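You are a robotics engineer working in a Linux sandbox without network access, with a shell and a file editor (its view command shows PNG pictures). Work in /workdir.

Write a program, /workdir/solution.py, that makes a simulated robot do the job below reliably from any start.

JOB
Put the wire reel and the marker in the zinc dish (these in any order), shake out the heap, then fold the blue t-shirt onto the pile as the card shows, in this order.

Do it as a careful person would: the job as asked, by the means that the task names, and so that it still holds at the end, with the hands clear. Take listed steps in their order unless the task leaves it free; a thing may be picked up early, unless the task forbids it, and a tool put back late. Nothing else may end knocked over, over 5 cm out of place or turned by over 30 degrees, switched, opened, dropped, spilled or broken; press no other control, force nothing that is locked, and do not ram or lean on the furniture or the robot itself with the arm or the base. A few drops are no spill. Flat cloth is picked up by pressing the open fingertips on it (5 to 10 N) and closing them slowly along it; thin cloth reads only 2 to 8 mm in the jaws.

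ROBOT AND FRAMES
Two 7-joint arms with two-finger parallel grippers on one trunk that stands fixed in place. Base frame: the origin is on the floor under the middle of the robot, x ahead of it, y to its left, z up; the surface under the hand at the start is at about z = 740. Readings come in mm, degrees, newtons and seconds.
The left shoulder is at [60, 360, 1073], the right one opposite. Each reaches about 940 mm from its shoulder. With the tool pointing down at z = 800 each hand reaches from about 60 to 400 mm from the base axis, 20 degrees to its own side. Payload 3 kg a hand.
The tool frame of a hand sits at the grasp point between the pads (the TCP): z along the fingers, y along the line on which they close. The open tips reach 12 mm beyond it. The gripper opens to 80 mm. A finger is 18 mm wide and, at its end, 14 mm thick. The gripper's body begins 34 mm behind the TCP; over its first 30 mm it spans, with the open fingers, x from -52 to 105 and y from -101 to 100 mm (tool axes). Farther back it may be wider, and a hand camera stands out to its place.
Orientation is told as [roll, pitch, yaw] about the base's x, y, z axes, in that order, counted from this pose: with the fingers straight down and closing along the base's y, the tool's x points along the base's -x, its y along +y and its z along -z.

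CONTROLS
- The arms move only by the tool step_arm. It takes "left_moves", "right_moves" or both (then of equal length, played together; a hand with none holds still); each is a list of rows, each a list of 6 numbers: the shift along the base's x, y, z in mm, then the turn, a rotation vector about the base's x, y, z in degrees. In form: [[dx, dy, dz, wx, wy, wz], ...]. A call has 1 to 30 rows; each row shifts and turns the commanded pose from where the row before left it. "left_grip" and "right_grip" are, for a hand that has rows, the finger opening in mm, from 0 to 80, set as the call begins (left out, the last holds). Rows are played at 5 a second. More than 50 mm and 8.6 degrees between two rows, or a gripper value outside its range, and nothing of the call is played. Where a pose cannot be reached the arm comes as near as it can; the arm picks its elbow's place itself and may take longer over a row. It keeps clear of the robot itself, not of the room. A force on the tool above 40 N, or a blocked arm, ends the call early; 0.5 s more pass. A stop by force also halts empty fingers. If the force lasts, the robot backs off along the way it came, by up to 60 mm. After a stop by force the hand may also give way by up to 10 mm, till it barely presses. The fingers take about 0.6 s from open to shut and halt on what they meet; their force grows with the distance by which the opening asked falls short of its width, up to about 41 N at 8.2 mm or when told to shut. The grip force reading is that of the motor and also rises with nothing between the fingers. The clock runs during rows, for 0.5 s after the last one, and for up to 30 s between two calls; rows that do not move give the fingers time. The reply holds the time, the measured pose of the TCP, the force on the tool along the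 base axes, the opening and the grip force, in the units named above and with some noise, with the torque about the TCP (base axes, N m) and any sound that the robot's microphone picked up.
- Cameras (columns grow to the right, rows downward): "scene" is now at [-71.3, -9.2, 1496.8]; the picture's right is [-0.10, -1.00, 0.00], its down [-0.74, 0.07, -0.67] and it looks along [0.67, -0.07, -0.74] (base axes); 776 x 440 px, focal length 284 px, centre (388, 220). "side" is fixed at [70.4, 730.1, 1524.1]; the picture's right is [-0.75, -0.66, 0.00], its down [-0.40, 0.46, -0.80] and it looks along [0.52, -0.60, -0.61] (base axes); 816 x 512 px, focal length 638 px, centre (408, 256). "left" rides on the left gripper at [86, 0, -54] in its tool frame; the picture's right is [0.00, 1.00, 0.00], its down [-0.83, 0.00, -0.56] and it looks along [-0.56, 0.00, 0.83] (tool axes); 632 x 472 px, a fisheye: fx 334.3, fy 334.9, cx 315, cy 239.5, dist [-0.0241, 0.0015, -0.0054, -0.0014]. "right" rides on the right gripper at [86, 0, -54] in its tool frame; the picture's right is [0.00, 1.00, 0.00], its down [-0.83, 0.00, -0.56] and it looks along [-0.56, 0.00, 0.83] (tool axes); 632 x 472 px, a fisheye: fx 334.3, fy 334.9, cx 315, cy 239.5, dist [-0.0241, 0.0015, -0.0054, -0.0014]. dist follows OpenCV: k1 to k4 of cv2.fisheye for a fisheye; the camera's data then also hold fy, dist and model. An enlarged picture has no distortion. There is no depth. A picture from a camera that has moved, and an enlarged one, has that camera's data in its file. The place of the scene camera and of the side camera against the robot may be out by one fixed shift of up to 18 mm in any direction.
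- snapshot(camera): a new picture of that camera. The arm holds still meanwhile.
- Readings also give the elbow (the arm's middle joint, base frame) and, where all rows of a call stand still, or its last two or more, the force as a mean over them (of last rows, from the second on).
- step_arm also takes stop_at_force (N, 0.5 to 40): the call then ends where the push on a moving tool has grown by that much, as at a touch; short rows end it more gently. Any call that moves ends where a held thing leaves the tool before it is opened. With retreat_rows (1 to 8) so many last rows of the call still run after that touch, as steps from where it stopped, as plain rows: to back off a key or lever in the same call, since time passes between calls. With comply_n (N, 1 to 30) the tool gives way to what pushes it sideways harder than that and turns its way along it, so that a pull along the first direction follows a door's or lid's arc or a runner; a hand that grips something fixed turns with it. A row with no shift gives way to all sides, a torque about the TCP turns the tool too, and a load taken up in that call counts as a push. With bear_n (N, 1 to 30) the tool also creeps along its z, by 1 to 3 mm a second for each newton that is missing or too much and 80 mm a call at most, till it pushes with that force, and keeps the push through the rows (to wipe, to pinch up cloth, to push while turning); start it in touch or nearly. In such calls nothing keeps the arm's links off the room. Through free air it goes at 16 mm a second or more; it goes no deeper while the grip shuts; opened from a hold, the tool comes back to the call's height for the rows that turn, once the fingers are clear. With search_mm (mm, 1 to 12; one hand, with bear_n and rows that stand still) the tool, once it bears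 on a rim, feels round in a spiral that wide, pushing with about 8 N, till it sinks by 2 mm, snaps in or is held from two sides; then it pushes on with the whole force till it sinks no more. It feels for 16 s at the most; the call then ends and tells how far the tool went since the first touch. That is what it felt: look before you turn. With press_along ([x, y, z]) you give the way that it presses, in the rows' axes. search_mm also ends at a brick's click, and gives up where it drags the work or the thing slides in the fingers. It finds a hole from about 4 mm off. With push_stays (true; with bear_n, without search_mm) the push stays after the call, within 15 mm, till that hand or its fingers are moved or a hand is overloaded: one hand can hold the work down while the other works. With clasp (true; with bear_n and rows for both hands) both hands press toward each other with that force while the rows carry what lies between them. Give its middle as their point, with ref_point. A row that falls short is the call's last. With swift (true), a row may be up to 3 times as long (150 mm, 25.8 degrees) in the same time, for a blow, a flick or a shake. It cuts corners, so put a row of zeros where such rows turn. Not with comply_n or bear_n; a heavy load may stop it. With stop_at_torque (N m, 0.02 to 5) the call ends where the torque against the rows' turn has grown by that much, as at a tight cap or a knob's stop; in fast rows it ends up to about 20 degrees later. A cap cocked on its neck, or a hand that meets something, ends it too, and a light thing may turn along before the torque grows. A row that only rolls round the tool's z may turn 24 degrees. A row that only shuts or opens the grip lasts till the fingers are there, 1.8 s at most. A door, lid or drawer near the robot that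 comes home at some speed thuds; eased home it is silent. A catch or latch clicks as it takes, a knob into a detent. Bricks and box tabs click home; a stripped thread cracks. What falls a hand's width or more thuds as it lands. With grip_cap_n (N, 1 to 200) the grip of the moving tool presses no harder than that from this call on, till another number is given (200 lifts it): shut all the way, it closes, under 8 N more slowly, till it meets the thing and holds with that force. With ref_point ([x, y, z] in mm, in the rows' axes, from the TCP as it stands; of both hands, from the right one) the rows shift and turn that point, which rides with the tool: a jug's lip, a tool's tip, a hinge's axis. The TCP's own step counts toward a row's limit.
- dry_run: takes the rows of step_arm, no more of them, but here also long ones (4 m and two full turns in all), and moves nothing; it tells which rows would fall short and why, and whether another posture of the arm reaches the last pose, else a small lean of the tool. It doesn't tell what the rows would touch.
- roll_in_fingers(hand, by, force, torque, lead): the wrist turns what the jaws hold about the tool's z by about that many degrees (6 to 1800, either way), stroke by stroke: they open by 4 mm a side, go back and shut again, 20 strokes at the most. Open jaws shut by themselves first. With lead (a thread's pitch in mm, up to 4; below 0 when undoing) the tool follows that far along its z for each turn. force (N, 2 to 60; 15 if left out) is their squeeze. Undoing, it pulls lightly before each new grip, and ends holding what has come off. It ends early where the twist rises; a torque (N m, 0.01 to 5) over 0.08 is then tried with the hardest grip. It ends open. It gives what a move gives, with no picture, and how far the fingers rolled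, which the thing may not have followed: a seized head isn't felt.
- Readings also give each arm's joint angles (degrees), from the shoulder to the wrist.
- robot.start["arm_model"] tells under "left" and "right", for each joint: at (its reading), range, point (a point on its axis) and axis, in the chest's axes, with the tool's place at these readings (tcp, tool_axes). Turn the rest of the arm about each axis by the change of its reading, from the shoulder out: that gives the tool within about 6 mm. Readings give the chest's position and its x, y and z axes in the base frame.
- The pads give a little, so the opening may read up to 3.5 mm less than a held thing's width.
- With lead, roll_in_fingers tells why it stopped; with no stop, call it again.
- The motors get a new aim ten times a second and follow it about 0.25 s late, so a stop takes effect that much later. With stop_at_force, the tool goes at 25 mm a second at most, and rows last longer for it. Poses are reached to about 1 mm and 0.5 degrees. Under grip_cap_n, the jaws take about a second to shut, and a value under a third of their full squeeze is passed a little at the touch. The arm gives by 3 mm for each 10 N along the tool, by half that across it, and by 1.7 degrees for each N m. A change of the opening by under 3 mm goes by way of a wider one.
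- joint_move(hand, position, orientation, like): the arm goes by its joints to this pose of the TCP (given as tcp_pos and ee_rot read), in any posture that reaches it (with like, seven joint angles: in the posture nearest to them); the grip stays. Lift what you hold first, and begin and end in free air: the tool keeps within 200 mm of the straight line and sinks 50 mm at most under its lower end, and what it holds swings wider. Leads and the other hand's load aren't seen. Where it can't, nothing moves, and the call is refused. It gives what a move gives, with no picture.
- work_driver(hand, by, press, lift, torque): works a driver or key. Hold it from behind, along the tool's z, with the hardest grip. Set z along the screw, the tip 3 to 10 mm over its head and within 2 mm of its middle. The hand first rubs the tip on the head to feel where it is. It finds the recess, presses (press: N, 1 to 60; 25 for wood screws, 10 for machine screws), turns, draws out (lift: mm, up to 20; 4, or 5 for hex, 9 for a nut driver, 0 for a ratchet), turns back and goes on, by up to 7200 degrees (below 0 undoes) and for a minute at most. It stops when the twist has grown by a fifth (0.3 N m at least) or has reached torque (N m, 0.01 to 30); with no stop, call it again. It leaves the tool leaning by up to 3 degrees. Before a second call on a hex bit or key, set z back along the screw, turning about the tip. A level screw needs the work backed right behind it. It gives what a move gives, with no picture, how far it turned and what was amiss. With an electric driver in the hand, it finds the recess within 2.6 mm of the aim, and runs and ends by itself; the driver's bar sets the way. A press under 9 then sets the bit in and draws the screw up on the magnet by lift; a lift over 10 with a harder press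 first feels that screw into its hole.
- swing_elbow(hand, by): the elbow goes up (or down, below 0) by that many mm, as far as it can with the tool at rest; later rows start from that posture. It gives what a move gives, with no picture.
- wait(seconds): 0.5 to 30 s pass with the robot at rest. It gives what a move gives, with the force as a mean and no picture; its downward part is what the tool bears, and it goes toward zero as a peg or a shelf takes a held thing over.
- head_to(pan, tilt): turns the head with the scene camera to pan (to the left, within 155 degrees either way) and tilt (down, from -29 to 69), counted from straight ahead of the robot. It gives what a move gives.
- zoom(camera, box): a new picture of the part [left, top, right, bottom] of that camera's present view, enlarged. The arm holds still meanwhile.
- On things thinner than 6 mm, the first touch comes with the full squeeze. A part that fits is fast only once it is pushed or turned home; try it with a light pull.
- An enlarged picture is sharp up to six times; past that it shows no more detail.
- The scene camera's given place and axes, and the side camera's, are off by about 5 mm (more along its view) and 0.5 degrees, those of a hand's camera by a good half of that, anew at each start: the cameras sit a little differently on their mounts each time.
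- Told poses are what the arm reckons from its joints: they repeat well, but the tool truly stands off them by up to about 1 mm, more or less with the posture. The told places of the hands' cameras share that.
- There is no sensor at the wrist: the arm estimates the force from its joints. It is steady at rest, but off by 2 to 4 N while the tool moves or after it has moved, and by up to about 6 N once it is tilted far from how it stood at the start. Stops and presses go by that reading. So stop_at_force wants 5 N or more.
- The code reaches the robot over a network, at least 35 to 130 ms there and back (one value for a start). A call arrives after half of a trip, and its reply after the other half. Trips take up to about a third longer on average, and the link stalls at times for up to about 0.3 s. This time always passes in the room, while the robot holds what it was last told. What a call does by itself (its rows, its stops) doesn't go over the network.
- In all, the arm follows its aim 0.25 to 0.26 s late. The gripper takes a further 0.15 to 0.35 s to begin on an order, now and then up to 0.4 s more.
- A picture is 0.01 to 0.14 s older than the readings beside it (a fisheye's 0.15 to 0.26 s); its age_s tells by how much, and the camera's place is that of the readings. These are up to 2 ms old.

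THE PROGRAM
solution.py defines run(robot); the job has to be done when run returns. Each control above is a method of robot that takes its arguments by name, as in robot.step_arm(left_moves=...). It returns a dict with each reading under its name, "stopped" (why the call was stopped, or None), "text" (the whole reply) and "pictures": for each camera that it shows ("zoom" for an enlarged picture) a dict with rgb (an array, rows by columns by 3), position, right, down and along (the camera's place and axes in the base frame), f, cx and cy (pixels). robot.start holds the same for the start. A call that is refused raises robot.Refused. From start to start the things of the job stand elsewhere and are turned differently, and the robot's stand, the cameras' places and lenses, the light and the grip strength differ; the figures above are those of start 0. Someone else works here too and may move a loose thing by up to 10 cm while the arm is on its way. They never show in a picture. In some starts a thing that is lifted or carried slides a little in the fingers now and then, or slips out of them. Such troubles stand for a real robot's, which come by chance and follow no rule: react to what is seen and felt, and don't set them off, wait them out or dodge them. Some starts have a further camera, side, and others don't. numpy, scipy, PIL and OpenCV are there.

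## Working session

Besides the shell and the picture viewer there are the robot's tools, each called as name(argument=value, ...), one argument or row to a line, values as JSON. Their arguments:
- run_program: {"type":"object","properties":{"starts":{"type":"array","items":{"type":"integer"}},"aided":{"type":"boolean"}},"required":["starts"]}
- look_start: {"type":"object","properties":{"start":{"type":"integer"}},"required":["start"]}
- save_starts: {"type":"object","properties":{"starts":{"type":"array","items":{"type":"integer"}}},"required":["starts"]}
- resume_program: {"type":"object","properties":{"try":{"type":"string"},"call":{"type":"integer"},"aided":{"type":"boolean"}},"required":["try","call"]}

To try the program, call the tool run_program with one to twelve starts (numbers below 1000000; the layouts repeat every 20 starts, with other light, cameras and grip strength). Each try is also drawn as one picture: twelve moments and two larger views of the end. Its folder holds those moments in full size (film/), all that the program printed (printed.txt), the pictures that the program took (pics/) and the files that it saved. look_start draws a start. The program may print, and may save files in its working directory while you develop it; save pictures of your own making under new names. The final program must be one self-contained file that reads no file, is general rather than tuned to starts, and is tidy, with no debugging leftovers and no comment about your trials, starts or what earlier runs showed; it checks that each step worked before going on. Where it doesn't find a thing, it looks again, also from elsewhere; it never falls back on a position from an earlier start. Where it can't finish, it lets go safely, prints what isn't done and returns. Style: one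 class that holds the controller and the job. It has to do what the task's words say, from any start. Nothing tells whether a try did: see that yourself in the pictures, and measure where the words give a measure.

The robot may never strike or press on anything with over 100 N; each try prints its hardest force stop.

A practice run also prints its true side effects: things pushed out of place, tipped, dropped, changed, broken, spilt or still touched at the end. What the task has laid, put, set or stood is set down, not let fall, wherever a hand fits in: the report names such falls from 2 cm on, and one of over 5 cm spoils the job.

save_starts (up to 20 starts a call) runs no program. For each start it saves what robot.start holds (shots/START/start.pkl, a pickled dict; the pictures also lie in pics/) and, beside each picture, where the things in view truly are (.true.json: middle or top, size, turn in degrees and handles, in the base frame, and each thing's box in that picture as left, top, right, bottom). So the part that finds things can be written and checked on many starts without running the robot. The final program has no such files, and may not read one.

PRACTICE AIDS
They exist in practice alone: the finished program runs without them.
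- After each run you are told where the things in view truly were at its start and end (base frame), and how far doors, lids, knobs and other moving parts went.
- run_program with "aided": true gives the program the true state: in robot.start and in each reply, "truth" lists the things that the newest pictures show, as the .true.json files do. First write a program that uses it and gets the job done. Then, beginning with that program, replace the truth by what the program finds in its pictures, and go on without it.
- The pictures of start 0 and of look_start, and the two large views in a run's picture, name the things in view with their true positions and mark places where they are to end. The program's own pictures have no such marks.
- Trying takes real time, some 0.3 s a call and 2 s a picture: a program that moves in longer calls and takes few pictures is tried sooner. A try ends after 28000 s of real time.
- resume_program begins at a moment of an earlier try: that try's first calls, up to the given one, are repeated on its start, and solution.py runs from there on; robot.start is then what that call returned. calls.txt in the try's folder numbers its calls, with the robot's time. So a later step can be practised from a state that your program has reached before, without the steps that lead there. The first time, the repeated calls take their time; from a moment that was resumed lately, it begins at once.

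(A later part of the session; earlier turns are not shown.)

```bash
cd /workdir/dev; cat p/e_fold.py
```

```text
    # ---- folding ----

    def seen_sides(self, frame, first, last):
        """How far the cloth reaches to the left and to the right (u) between two v, as the head sees it; NaN where an arm hides it."""
        blueness, sides = self.top_view([self.snapshot('scene')], TABLE + 5)[1], []
        for side in SIDE.values():
            reach = 70 + crossings(blueness, frame, np.array([(70 * side, v) for v in range(first, last, 10)]), (side, 0))
            P('      edges', side, np.nan_to_num(reach)[::2])
            sides.append(side * np.nanpercentile(reach, 20) if np.isfinite(reach).sum() > 1 else np.nan)
        return np.array(sides)

    def turn_over(self, moves, closing, opening, surface=TABLE, height=26):
        """Pinches the shirt for each hand (point, way into the cloth, goal) and carries it over in an arc, to a height over the table."""
        if not self.pinch({hand: (point, self.yaw_for(hand, point, closing), way) for hand, (point, way, _) in moves.items()}, opening, 1.5, surface):
            raise Failed('the shirt could not be pinched up for a fold')
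        arcs = {}
        for hand, (point, _, goal) in moves.items():
            start, onward = self.pose(hand)[:2], unit(goal - point)
            goal = in_reach(hand, goal - (start - point) @ onward * onward, TABLE_REACH - 12)
            rise = 0.36 * np.linalg.norm(goal - start)
            arcs[hand] = [self.aim(hand, start + (goal - start) * (1 - np.cos(t)) / 2, TABLE + max(height, 26 + rise * np.sin(t) ** 0.8))
                          for t in np.linspace(0, 3.1415, 9)[1:]]
        self.carry(arcs, 70)

    def draw(self, hand, shift, z):
        """Slowly draws on the cloth that a hand holds."""
        self.carry({hand: [self.aim(hand, self.pose(hand)[:2] + shift, z)]}, 25, pause=1)

    def fold_sleeve(self, frame, hand, scale):
        """Folds a sleeve in, and draws it on till the head sees the fold where it should be."""
        side = SIDE[hand]
        way = heading(frame[2] - 90 * side)
        u, v = outermost(self.look(), frame, hand, 0, 226, 255) - [18 * side, 0]
        P('   sleeve', hand, u, v)
        self.turn_over({hand: (place(frame, (u, v)), way, place(frame, (side * (2 * HALF_STRIP + 72) - u, v)))}, frame[2] + 90, 36, height=50)
        farthest = max(-85, 2 * HALF_STRIP + 32 - abs(u) - 3 * max(0, abs(u) - 250))
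        for _ in range(4):
            excess = side * np.polyval(scale, self.seen_sides(frame, 90, 340)[HANDS.index(hand)]) - HALF_STRIP - 3
            reached = side * unplace(frame, self.pose(hand)[:2])[0]
            by = min(1.4 * excess if np.isfinite(excess) else reached + abs(u) - 2 * HALF_STRIP - 40, 50, reached - farthest)
            P('   excess', excess, by, unplace(frame, self.pose(hand)[:2]))
            if by < 7:
                break
            self.draw(hand, by * way, TABLE + 50)
        self.carry({hand: [self.aim(hand, self.pose(hand)[:2] + 5 * way, TABLE + 30)]})
        self.slip_off([hand], way)

    def fold_edge(self, frame, hand, mask, spot, goal):
        """Folds the bit of the edge that lies at a place (u, v) over to another."""
        way = inward(mask, place(frame, spot))
        point = place(frame, spot) + 15 * way
        P('   corner', hand, spot, np.array(goal))
        self.turn_over({hand: (point, way, place(frame, goal + (unplace(frame, point) - spot) * [-1, 1]))}, 90, 34)
        self.slip_off([hand], heading(frame[2] - 90 * SIDE[hand]))

    def fold_corner(self, frame, hand, flat):
        """Folds in a corner of the hem. It swings about the armpit, so that the edge between them stays taut."""
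        mask, last = self.look(), {'left': 720, 'right': CLEAR_OF_CARD - frame[0]}[hand]
        corner, (flat_u, flat_v) = (outermost(cloth, frame, hand, 0.5, 450, last) for cloth in (mask, flat))
        if abs(corner[0]) > HALF_STRIP + 6:
            swung = min(flat_v + 20, corner[1] + (abs(corner[0]) - 40) ** 2 / 760)
            self.fold_edge(frame, hand, mask, corner, (SIDE[hand] * (2 * np.interp(flat_v, *STRIP_GOAL) + 52) - flat_u, swung))

    def draw_in(self, frame, hand, spot, by):
        """Narrows the strip where its side bulges to a place (u, v), by drawing the flap on top farther in."""
        way = heading(frame[2] - 90 * SIDE[hand])
        point = place(frame, spot) + 36 * way
        P('   draw_in', hand, spot)
        if self.pinch({hand: (point, self.yaw_for(hand, point, frame[2] + 90), -way)}, 32, 1.2, TABLE + 4):
            self.draw(hand, by * way, TABLE + 28)
            self.slip_off([hand], way, by=18)

    def fold_sides(self, frame):
        """Folds in the sleeves and the corners of the hem, and then straightens the sides."""
        flat = self.look()
        self.call('head_to', pan=0, tilt=55)
        sides = np.median(extent(flat, frame, 340, 480), axis=1)
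        seen = self.seen_sides(frame, 340, 480)
        scale = np.polyfit(np.where(np.abs(seen - sides) < 45, seen, sides), sides, 1)
        P('   scale', sides, seen)
        for hand in HANDS:
            self.fold_sleeve(frame, hand, scale)
        for hand in HANDS:
            self.fold_corner(frame, hand, flat)
        along = np.arange(100, 640, 10.)
        for _ in range(3):
            mask = self.look(TABLE + 6)
            P('   strip', *extent(mask, frame, 80, 680)[:, ::4])
            reach = ndimage.uniform_filter1d(np.abs(extent(mask, frame, 100, 640)), 3, axis=1)
            excess = reach - np.interp(along, *STRIP_LIMIT)
            if excess.max() < 0:
                break
            side, row = np.unravel_index(excess.argmax(), excess.shape)
            hand, u, v = HANDS[side], reach[side, row], np.clip(along[row], 120, 610)
            spot, goal = np.array([SIDE[hand] * u, v]), np.interp(v, *STRIP_GOAL)
            if u > goal + 55:
                self.fold_edge(frame, hand, mask, spot, (SIDE[hand] * (2 * goal + 52 - u), v))
            else:
                self.draw_in(frame, hand, spot, u - goal + 9)

    @staticmethod
    def far_points(mask, frame, half_span):
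        """For each hand, a place (u, v) on the far edge of the folded shirt, as far from its middle as a function of its half width says."""
        end = far_edge(mask, frame, [0])[0]
        sides = np.median(extent(mask, frame, end - 90, end - 30), axis=1)
        across = sides.mean() + half_span(np.ptp(sides) / 2) * np.array([1, -1])
        return dict(zip(HANDS, np.c_[across, far_edge(mask, frame, across - [10, -10])]))

    def fold_hem(self, frame):
        """Folds the hem up onto the middle of the shoulders, and checks the packet's size."""
        mask, back = self.look(TABLE + 5), -heading(frame[2])
        P('   strip', *extent(mask, frame, 80, 680)[:, ::4])
        ends = self.far_points(mask, frame, lambda half: max(107, half - 24))
        aside = np.median(extent(mask, frame, 160, 300).mean(0)) - np.mean([u for u, _ in ends.values()])
        P('   hem', *ends.values(), aside)
        self.turn_over({hand: (place(frame, (u, v - 16)), back, place(frame, (u + aside, 2 * FOLDED_LENGTH + 68 - (v - 16))))
                        for hand, (u, v) in ends.items()}, frame[2] + 90, 34, TABLE + 3, 38)
        self.slip_off(HANDS, back)
        mask = self.look(TABLE + 10)
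        length, width = far_edge(mask, frame, [-60, 60]).mean(), np.median(np.ptp(extent(mask, frame, 200, 290), axis=0))
        P('   folded', length, width)
        if abs(length - FOLDED_LENGTH) > 35 or abs(width - self.pile[1][1]) > 35:
            raise Failed('the fold came out at a wrong size')

    # ---- the pile ----

    def pile_view(self, z):
        """Colours and blueness round the pile, as seen from straight above it."""
        colours, blueness = self.top_view([self.peek('right', self.pile[0], 1200)], z)
        return colours, blueness * (GRID[..., 1] < max(self.lane - HALF_STRIP - 30, self.pile[0][1] + 175))

    def measure_pile(self):
        """Notes where the bare pile is, and gives its middle."""
        z = PILE_TOP - 3
        self.pile = find_pile(self.pile_view(z)[1]) or \
            self.search('pile', lambda pictures: find_pile(self.top_view(pictures, z)[1] * (GRID[..., 1] < self.lane - 160)))
        P('   pile', *self.pile)
        return self.pile[0]

    def shove(self, y, **options):
        """Moves the right hand across to y against the pile, going on at the same height where the pile's rocking stops it."""
        level = self.pose('right')
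        for _ in range(10):
            if self.move({'right': [np.r_[level[0], stage, level[2:]] for stage in (self.pose('right')[1], y)]}, 10, **options):
                return
            if options:
                self.stand(['right'], 4, **options)
                level = self.pose('right')

    def pull_pile(self, y):
        """Slides the pile toward the middle of the table under the fingertips, till both hands reach it."""
        for _ in range(6):
            middle = self.measure_pile()
            if middle[1] > y - 22:
                return
            pose = self.aim('right', middle + [10, 0], PILE_TOP + 24, 0, (-20, 0))
            self.move({'right': [pose + [0, 0, 120, 0, 0, 0], pose]}, 100, 70)
            self.stand(['right'], 8, bear_n=18, press_along=[0, 0, -1])
            self.shove(y + 8, bear_n=18, press_along=[0, 0, -1])
            self.pile = self.pose('right')[:2] - [10, 10], *self.pile[1:]
            self.move({'right': [self.raised('right', 120)]})
        raise Failed('the pile could not be pulled into reach')

    def push_pile(self, y):
        """Pushes the pile back to its place by its side."""
        for _ in range(4):
            middle, size, angle = self.pile
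            if middle[1] < y + 22:
                return
            pose = self.aim('right', middle + [10, size[1] / 2 + 60], TABLE + 15, 90, (0, -30))
            self.move({'right': [self.raised('right', max(0, 930 - self.pose('right')[2])), pose + [0, 0, 190, 0, 0, 0], pose + [0, 0, 30, 0, 0, 0]]}, 100, 78)
            self.move({'right': [pose]}, 15)
            self.shove(y + size[1] / 2 + 27)
            self.pile = np.array([middle[0], min(middle[1], self.pose('right')[1] - size[1] / 2 - 24)]), size, angle
            self.move({'right': [self.pose('right') + [0, 30, up, 0, 0, 0] for up in (0, 150)]})
            seen = find_pile(self.pile_view(PILE_TOP + 9)[1]) or self.pile
            P('   pushed', self.pile[0], *seen)
            self.pile = seen[0], size, seen[2]
        raise Failed('the pile is not back in its place')

    def onto_pile(self, frame):
        """Takes the packet by its fold, where the flaps lie inside it, and lays it over on the pile, collar first."""
        mask = self.look(TABLE + 10)
        ends = self.far_points(mask, frame, lambda half: np.clip(2 * half - 193, 76, 105))
        P('   packet', *ends.values(), *extent(mask, frame, 80, 360)[:, ::3])
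        if not self.scoop({hand: place(frame, end) for hand, end in ends.items()}, frame[2]):
            raise Failed('the folded shirt could not be picked up')
        length = np.mean([v for _, v in ends.values()]) + 10
        (x, y), (pile_x, pile_y) = (self.pose('left') + self.pose('right'))[:2] / 2, self.pile[0] + [0, 4]
        near, high = pile_x - self.pile[1][0] / 2, PILE_TOP + length + 45
        start = min(near + length + 25, self.farthest(pile_y, high))
        P('   near', near, length, start)
        self.sweep(self.span(), [(x, y, 850, frame[2]), ((x + start) / 2, y, 1020, 0), (start, y, high, 0), (start, pile_y, high, 0)], 70, pause=1)
        self.lower(start, near + 33, pile_y, PILE_TOP + length - 30, PILE_TOP + 39, curve=1.2)
        self.slip_off(HANDS, heading(180), 26, 32)

    def pat_corners(self):
        """Presses down the ends of the cross fold, which the fingers leave standing up."""
        middle, size, _ = self.pile
        self.press({hand: self.level_pose(hand, middle + [55 - size[0] / 2, 112 * side], PILE_TOP + 43, -90 * side)
                    for hand, side in SIDE.items()}, 56, PILE_TOP + 43)
        self.move({hand: [self.raised(hand, 70)] for hand in HANDS}, 45)
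        self.rest()

    def check_pile(self):
        fault = fault_on_pile(*self.pile_view(PILE_TOP + 9), self.pile)
        if fault:
            raise Failed(fault)

    def off_pile(self):
        """Takes the shirt off the pile by a shoulder, away from the dish, and opens it out."""
        point = self.pile[0] + [110, -60]
        if not self.pinch({'right': (point, self.yaw_for('right', point, 90), heading(150))}, 50, 2., PILE_TOP + 18):
            raise Unseen('the shirt is neither on the table nor on the pile')
        self.carry({'right': [self.aim('right', point - [60, -20], 960), self.aim('right', (450, point[1] + 160), 1300)]})
        self.open_in_air('right', False)

    # ---- the job ----

    def fold_shirt(self):
        """Shakes out the shirt and folds it onto the pile, anew till it is seen to lie there neatly."""
        home = self.measure_pile()[1]
        for _ in range(ATTEMPTS):
            frame = self.shake_out()
            P('FLAT', frame)
            try:
                self.fold_sides(frame)
                self.fold_hem(frame)
                self.pull_pile(np.clip(frame[1] - 335, -400, -335))
                self.onto_pile(frame)
                self.pat_corners()
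                self.check_pile()
                self.push_pile(home)
                return self.check_pile()
            except Failed as trouble:
                self.recover(trouble)
                self.push_pile(home)
            if time.monotonic() - self.began > PATIENCE:
                break
        raise Failed('the shirt does not lie neatly on the pile')

    def do(self):
        to_do = ['putting the wire reel and the marker in the dish', 'shaking out the shirt and folding it neatly onto the pile']
        try:
            self.survey(self.clear_table())
            to_do.pop(0)
            self.fold_shirt()
            print('Done.')
        except (Failed, self.robot.Refused) as trouble:
            self.recover(trouble)
            print(f'Not done: {"; ".join(to_do)}.')
        self.rest()


def run(robot):
    Job(robot).do()
```

```bash
cd /workdir/runs; grep -n -A25 "packet" 029_start51/log.txt | cut -c1-220 | head -70; echo ------; grep -n -B25 -A5 -i "slip" 029_start41/log.txt | cut -c1-220 | head -80
```

```text
295:   packet [71, 316] [-81, 335] [134, 142, 146, 142, 140, 140, 128, 128, 24, 0] [-144, -142, -142, -140, -140, -138, -138, -134, -128, 0]
296-#210 t329.2|4345 press<scoop 5  l:484,60,892 F2,-1,-1 w53.6 r[0,0,-92] q[35,12,0,133,0,36,-57] r:500,-92,892 F-3,0,-1 w54.0 r[0,0,88] q[46,11,-14,134,5,35,-60]
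297-#211 t330.2|4346 press<scoop 2  l:484,58,849 F0,-2,0 w53.6 r[-3,-4,-92] q[30,18,4,133,7,30,-64] r:498,-91,849 F-3,-1,-1 w54.0 r[3,-4,88] q[41,17,-10,134,16,31,-71]
298-     ! the left forearm leant on something, up to 12 N / stopped in row 2 (right hand): the arm was blocked; the commanded pose is now the measured one
299-#212 t331.4|4348 press<scoop 3  l:485,59,839 F0,-1,-2 w53.6 r[-3,-4,-92] q[30,19,4,133,7,29,-64] r:499,-92,838 F-3,0,-1 w54.0 r[4,-4,88] q[41,18,-10,134,17,30,-71]
300-     ! the right forearm leant on something, up to 9 N
301-#213 t332.6|4350 press<scoop 3  l:485,60,830 F1,-2,1 w53.6 r[-3,-4,-92] q[30,20,4,133,7,28,-64] r:498,-93,828 F-2,-1,0 w54.0 r[4,-4,88] q[40,20,-9,134,18,29,-72]
302-     ! the left forearm leant on something, up to 19 N
303-#214 t333.7|4352 press<scoop 3  l:486,61,822 F1,-1,0 w53.6 r[-3,-4,-92] q[30,21,4,133,7,27,-64] r:498,-94,819 F-2,-1,0 w54.0 r[4,-4,88] q[40,21,-8,134,18,28,-72]
304-     ! the left forearm leant on something, up to 26 N
305-#215 t335.3|4355 scoop<onto_pile 1  l:485,61,820 F0,-2,-1 w0.0 r[-3,-4,-92] q[30,21,5,133,7,27,-64] r:498,-94,818 F-2,-1,0 w0.0 r[3,-4,88] q[40,21,-8,133,18,27,-72]
306-     ! the right forearm leant on something, up to 26 N
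307-#216 t337.4|4358 press<scoop 1  l:477,56,892 F0,-2,-1 w66.1 r[0,0,-92] q[34,11,2,134,0,35,-56] r:492,-89,893 F-2,-1,0 w66.5 r[0,0,88] q[46,10,-14,135,5,35,-60]
308-     ! the right forearm leant on something, up to 22 N
309-#217 t338.3|4359 press<scoop 2  l:477,56,855 F-2,-2,1 w66.1 r[-2,-4,-92] q[31,16,5,134,6,30,-63] r:490,-89,856 F-4,-1,-1 w66.5 r[2,-4,88] q[42,15,-10,135,15,30,-69]
310-     ! the left forearm leant on something, up to 10 N / stopped in row 2 (right hand): the arm was blocked; the commanded pose is now the measured one
311-#218 t339.5|4361 press<scoop 3  l:478,57,845 F0,0,1 w66.1 r[-2,-4,-92] q[31,17,5,134,6,28,-63] r:491,-90,845 F-2,-1,1 w66.5 r[3,-4,88] q[42,17,-10,135,15,29,-69]
312-     ! the left forearm leant on something, up to 12 N
313-#219 t340.7|4363 press<scoop 3  l:478,59,838 F0,-1,2 w66.1 r[-2,-4,-92] q[31,18,5,134,6,28,-63] r:491,-90,836 F-2,-1,1 w66.5 r[3,-4,88] q[42,18,-9,135,16,28,-70]
314-     ! the right forearm leant on something, up to 17 N
315-#220 t341.9|4364 press<scoop 3  l:478,59,832 F0,0,1 w66.1 r[-2,-4,-92] q[31,19,5,134,6,27,-63] r:490,-91,830 F-2,-1,1 w66.5 r[3,-4,88] q[41,19,-9,135,16,27,-70]
316-     ! the right forearm leant on something, up to 25 N
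317-#221 t343.5|4367 scoop<onto_pile 1  l:479,59,828 F0,-1,0 w0.0 r[-2,-4,-92] q[31,20,4,134,6,26,-62] r:489,-91,826 F-2,0,1 w0.0 r[3,-4,88] q[41,19,-9,135,16,27,-70]
318-     ! the left forearm leant on something, up to 29 N
319-FAILED the folded shirt could not be picked up
320-#222 t344.3|4368 push_pile<fold_shirt 6  r:489,-94,831 F-2,2,-2 w76.0 r[3,-3,88] q[41,18,-9,135,16,28,-70]
------
75-     shirt 613,-44,948 721,-23,1153 609,2,1611 562,14,1245 584,-28,1627 top 1663 open 0.06
76-#60 t85.3|803 repose<take_lowest joint_move  r:690,-275,961 F-1,-2,2 w80.0 r[0,-66,108] q[-2,41,-9,85,60,99,-135]
77-#61 t0.0|808 take_lowest<open_in_air snapshot right
78-     shirt 611,-44,947 713,-19,1151 609,1,1611 562,10,1245 584,-29,1626 top 1663 open 0.06
79-#62 t88.1|857 repose<take_lowest joint_move  r:501,-272,961 F1,-1,2 w80.0 r[0,-66,70] q[-4,-3,-4,151,87,63,-145]
80-#63 t0.0|862 take_lowest<open_in_air snapshot right
81-     shirt 611,-44,948 713,-20,1152 608,1,1612 563,10,1245 584,-29,1627 top 1663 open 0.06
82-   lowest 956.3 [617, -47, 953] 0.73
83-#64 t90.5|906 carry<take_lowest 4  r:619,-36,978 F0,-1,2 w80.0 r[0,-72,80] q[7,20,12,120,98,54,-138]
84-#65 t93.9|974 take_lowest<open_in_air 1  r:619,-36,978 F0,-2,2 w2.5 r[0,-72,80] q[7,20,13,120,98,54,-138]
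85-#66 t96.0|1043 carry<sweep 6  l:520,327,1430 F0,2,2 w3.6 r[0,0,-90] q[-6,-3,10,67,1,116,-86] r:520,-326,1429 F0,0,-1 w2.5 r[0,0,90] q[-1,-3,5,67,0,116,-86]
86-#67 t0.0|1047 front_view<tighten snapshot scene
87-     shirt 516,-350,1407 519,-104,1084 522,352,1412 538,83,1079 508,299,1397 top 1447 open 0.17
88-   sag 92.65 653.4 679.17
89-#68 t97.0|1065 carry<sweep 1  l:520,339,1430 F0,0,0 w3.6 r[0,0,-90] q[-7,-3,9,67,1,116,-88] r:520,-340,1430 F-1,1,1 w2.5 r[0,0,90] q[-2,-3,4,67,0,116,-88]
90-#69 t0.0|1070 front_view<tighten snapshot scene
91-     shirt 516,-363,1408 520,-101,1094 522,364,1412 525,77,1088 509,308,1397 top 1448 open 0.17
92-   sag 56.05 678.8 687.99
93-#70 t97.9|1088 carry<sweep 1  l:520,344,1430 F0,0,0 w3.6 r[0,0,-90] q[-7,-3,9,67,0,116,-88] r:520,-344,1430 F1,1,0 w2.5 r[0,0,90] q[-2,-3,4,67,0,116,-88]
94-#71 t99.3|1129 carry<shake 4  l:517,344,1432 F-1,1,2 w3.6 r[0,0,-90] q[-6,-4,8,67,0,116,-88] r:516,-344,1432 F-3,1,3 w2.6 r[0,0,90] q[-1,-4,3,67,0,116,-88]
95-#72 t0.0|1133 front_view<open_in_air snapshot scene
96-     shirt 513,-368,1410 541,-100,1098 520,368,1414 520,75,1092 508,309,1399 top 1449 open 0.18
97-   diagonal 663.45 127431
98-#73 t101.7|1195 carry<sweep 8  l:864,344,1429 F0,1,0 w3.6 r[56,-1,-91] q[-6,30,12,47,-9,48,-86] r:863,-344,1429 F2,-1,0 w2.6 r[-55,-1,90] q[0,29,3,48,-2,47,-88]
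99-#74 t105.7|1313 carry<sweep 16  l:300,344,800 F0,3,0 w3.6 r[-22,1,-90] q[-9,1,13,169,0,33,-86] r:301,-344,801 F0,1,1 w2.5 r[21,1,90] q[-1,0,5,169,0,32,-86]
100:#75 t107.3|1357 slip_off<lay 1  l:300,344,800 F0,3,1 w17.6 r[-22,1,-90] q[-9,1,13,169,0,32,-86] r:300,-344,801 F-1,0,2 w17.6 r[22,1,90] q[-1,0,5,169,0,32,-86]
101:#76 t108.5|1391 slip_off<lay 3  l:272,343,890 F0,3,1 w35.6 r[-30,1,-90] q[-7,-20,12,169,5,62,-90] r:272,-345,890 F-1,1,1 w35.6 r[30,1,90] q[-2,-20,7,169,3,61,-89]
102-#77 t111.6|1407 rest<overlook 7  l:329,211,1400 F1,2,1 w79.8 r[0,0,0] q[-31,-43,28,99,21,119,1] r:330,-210,1401 F-1,0,1 w80.0 r[0,0,0] q[-24,-40,25,99,18,117,5]
103-#78 t113.6|1410 repose<rest joint_move  l:330,210,1400 F0,2,2 w79.8 r[0,0,0] q[10,-34,10,100,6,113,21]
104-#79 t0.0|1412 overlook<search snapshot left
105-     shirt 296,-384,742 603,-97,742 284,366,741 600,81,744 295,311,741 top 772 open 0.45
106-#80 t0.0|1414 overlook<search snapshot right
--
112-#83 t118.2|1450 press<pinch 3  l:580,58,755 F0,3,4 w39.8 r[0,0,-96] q[23,39,7,114,-9,27,-60]
113-#84 t123.9|1566 pinch<grab_sleeve 1  l:580,58,755 F-1,2,7 w3.4 r[0,0,-96] q[23,40,6,114,-9,27,-60]
114-#85 t126.7|1674 carry<hang_up 9  l:600,0,1637 F1,0,0 w2.2 r[0,-68,-34] q[21,9,16,52,-4,51,1] r:500,-340,1150 F1,0,1 w80.0 r[0,0,60] q[-14,-22,15,129,6,72,-62]
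115-#86 t129.1|1718 carry<shake 8  l:600,0,1637 F1,0,0 w2.2 r[0,-68,-34] q[21,9,16,52,-4,52,2]
116-#87 t0.0|1722 take_lowest<open_in_air snapshot scene
117-     shirt 578,-59,1106 655,-74,872 662,41,948 619,10,1613 550,-36,1266 top 1653 open 0.08
118-#88 t131.9|1764 repose<take_lowest joint_move  r:690,-276,933 F0,0,1 w80.0 r[0,-66,108] q[-2,43,-9,85,60,97,-137]
119-#89 t0.0|1768 take_lowest<open_in_air snapshot right
120-     shirt 576,-53,1107 646,-83,874 668,34,949 620,9,1614 549,-28,1267 top 1653 open 0.08
121-#90 t134.7|1807 repose<take_lowest joint_move  r:501,-272,932 F2,-1,1 w80.0 r[0,-66,70] q[-6,2,-2,150,89,63,-149]
122-#91 t0.0|1810 take_lowest<open_in_air snapshot right
123-     shirt 576,-53,1106 646,-83,873 668,34,948 620,9,1613 548,-29,1266 top 1653 open 0.08
124-   lowest 927.64 [650, -71, 881] 0.17
125-#92 t136.3|1835 carry<take_lowest 4  r:653,-60,906 F1,-1,1 w80.0 r[0,-72,80] q[5,32,12,112,95,56,-143]
126-#93 t137.9|1858 take_lowest<open_in_air 1  r:652,-60,906 F-1,-1,2 w2.6 r[0,-72,80] q[4,32,12,112,96,56,-143]
127-#94 t140.0|1904 carry<sweep 7  l:519,363,1431 F0,1,1 w2.1 r[0,0,-90] q[2,-3,-3,67,0,116,-90] r:521,-363,1429 F0,-1,0 w2.6 r[0,0,90] q[-2,-3,1,67,0,116,-90]
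128-#95 t0.0|1908 front_view<tighten snapshot scene
129-     shirt 442,-92,1124 515,-390,1416 499,-128,926 530,360,1407 514,212,1075 top 1450 open 0.17
130-   sag 39.0 725.7 729.88
131-#96 t141.5|1936 carry<shake 4  l:517,363,1432 F1,1,2 w2.2 r[0,0,-90] q[2,-3,-2,67,0,116,-90] r:517,-363,1432 F-4,1,3 w2.6 r[0,0,90] q[-2,-3,1,67,0,116,-90]
132-#97 t0.0|1939 front_view<open_in_air snapshot scene
133-     shirt 484,-90,1111 512,-389,1419 518,-128,929 528,363,1410 509,216,1076 top 1452 open 0.16
134-   diagonal 736.59 224028
135-#98 t143.9|1984 carry<sweep 8  l:864,363,1430 F0,0,0 w2.2 r[56,0,-90] q[1,30,-2,48,2,47,-91] r:864,-363,1429 F2,-2,0 w2.6 r[-56,0,90] q[-1,30,2,48,-1,48,-90]
136-#99 t147.9|2066 carry<sweep 16  l:300,364,800 F0,2,1 w2.1 r[-22,0,-90] q[4,0,-5,169,0,32,-90] r:300,-363,800 F-1,0,2 w2.6 r[22,0,90] q[-2,0,1,169,-1,32,-90]
137:#100 t149.1|2091 slip_off<lay 1  l:300,364,800 F0,2,2 w18.1 r[-22,0,-90] q[4,0,-5,169,0,32,-90] r:300,-363,801 F-1,0,1 w17.6 r[22,0,90] q[-2,0,1,169,-1,32,-90]
138:#101 t150.3|2096 slip_off<lay 3  l:272,363,889 F2,2,-1 w36.1 r[-30,0,-90] q[4,-20,-5,169,-2,61,-89] r:272,-363,890 F0,0,0 w35.6 r[30,0,90] q[-1,-21,1,169,0,61,-91]
139-#102 t153.4|2101 rest<overlook 7  l:329,210,1400 F2,2,1 w79.6 r[0,0,0] q[-16,-38,22,100,16,116,9] r:330,-209,1400 F0,0,2 w80.0 r[0,0,0] q[-23,-40,25,99,18,117,5]
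140-#103 t0.0|2103 overlook<search snapshot left
141-     shirt 541,-84,743 269,-389,742 764,-135,744 296,358,754 622,209,742 top 774 open 0.68
142-#104 t0.0|2105 overlook<search snapshot right
143-   fits 226312 718
144-   collar [632, 214, 224] 1.4190735
145-#105 t156.0|2108 press<pinch 5  l:420,306,891 F-1,0,1 w39.6 r[0,0,-21] q[-18,-12,30,162,12,28,-21] r:720,-1,890 F0,-1,2 w40.0 r[0,0,110] q[6,54,34,71,-31,64,-67]
146-#106 t157.2|2116 press<pinch 3  l:419,306,758 F-1,1,1 w39.6 r[0,0,-21] q[-4,19,5,158,-31,4,11] r:720,0,758 F0,0,2 w40.0 r[0,0,109] q[9,67,30,67,-34,55,-66]
147-#107 t158.5|2136 press<pinch 3  l:419,307,755 F0,2,4 w39.6 r[0,0,-21] q[-3,20,4,158,-31,3,11] r:720,0,755 F-1,0,3 w40.0 r[0,0,109] q[10,67,30,67,-34,55,-66]
148-#108 t164.1|2242 pinch<lay_by_shoulders 1  l:420,307,755 F-1,2,7 w4.4 r[0,0,-21] q[-4,20,5,157,-31,3,10] r:720,0,755 F-2,-1,7 w4.4 r[0,0,109] q[10,67,30,66,-34,55,-66]
149-#109 t166.1|2292 carry<sweep 6  l:467,270,1147 F1,1,0 w4.0 r[0,0,-68] q[-13,-28,22,134,11,73,-64] r:623,-116,1146 F-1,-1,0 w3.8 r[-1,0,112] q[-19,12,47,96,-9,75,-83]
150-#110 t168.3|2334 carry<sweep 4  l:519,212,1431 F0,1,0 w4.0 r[4,1,-115] q[-4,-2,21,66,0,112,-98] r:520,-210,1431 F0,-1,1 w3.8 r[-4,1,115] q[-24,-2,40,66,2,112,-98]
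151-#111 t169.8|2363 carry<shake 4  l:514,211,1434 F-4,2,4 w4.0 r[4,1,-115] q[-2,-3,20,67,0,112,-98] r:515,-208,1433 F-4,2,3 w3.6 r[-4,1,115] q[-21,-3,38,66,2,112,-98]
152-#112 t172.5|2415 carry<sweep 9  l:922,212,1429 F0,0,1 w3.8 r[89,1,-100] q[8,52,5,28,-4,10,-90] r:920,-210,1432 F3,-1,0 w3.6 r[-89,1,100] q[6,54,13,26,-17,12,-85]
153-     ! right hand out of reach, approached as far as the arm can: row 6 (row 6: the arm is stretched; short by 3.0 mm and 1.0 degrees)
154-#113 t177.4|2520 carry<sweep 16  l:281,209,764 F0,2,2 w3.6 r[-11,5,-101] q[18,11,12,169,-16,12,-56] r:279,-213,762 F0,1,2 w3.6 r[11,4,102] q[14,12,14,169,-19,12,-54]
155:#114 t178.7|2544 slip_off<lay 1  l:281,209,764 F1,2,1 w17.7 r[-11,5,-101] q[18,11,12,169,-16,12,-55] r:279,-213,761 F0,1,1 w17.7 r[11,5,102] q[15,12,13,169,-20,12,-53]
156:#115 t179.9|2565 slip_off<lay 3  l:253,209,852 F0,3,1 w35.8 r[-18,3,-102] q[14,-16,26,171,18,42,-78] r:251,-213,851 F1,0,1 w35.8 r[18,3,102] q[6,-17,35,172,23,43,-82]
157-#116 t182.1|2591 rest<overlook 7  l:330,210,1400 F0,1,2 w80.0 r[0,0,0] q[-16,-38,22,99,15,116,9] r:330,-211,1400 F0,-1,1 w80.0 r[0,0,0] q[-24,-40,25,99,18,117,5]
158-#117 t0.0|2593 overlook<search snapshot left
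```

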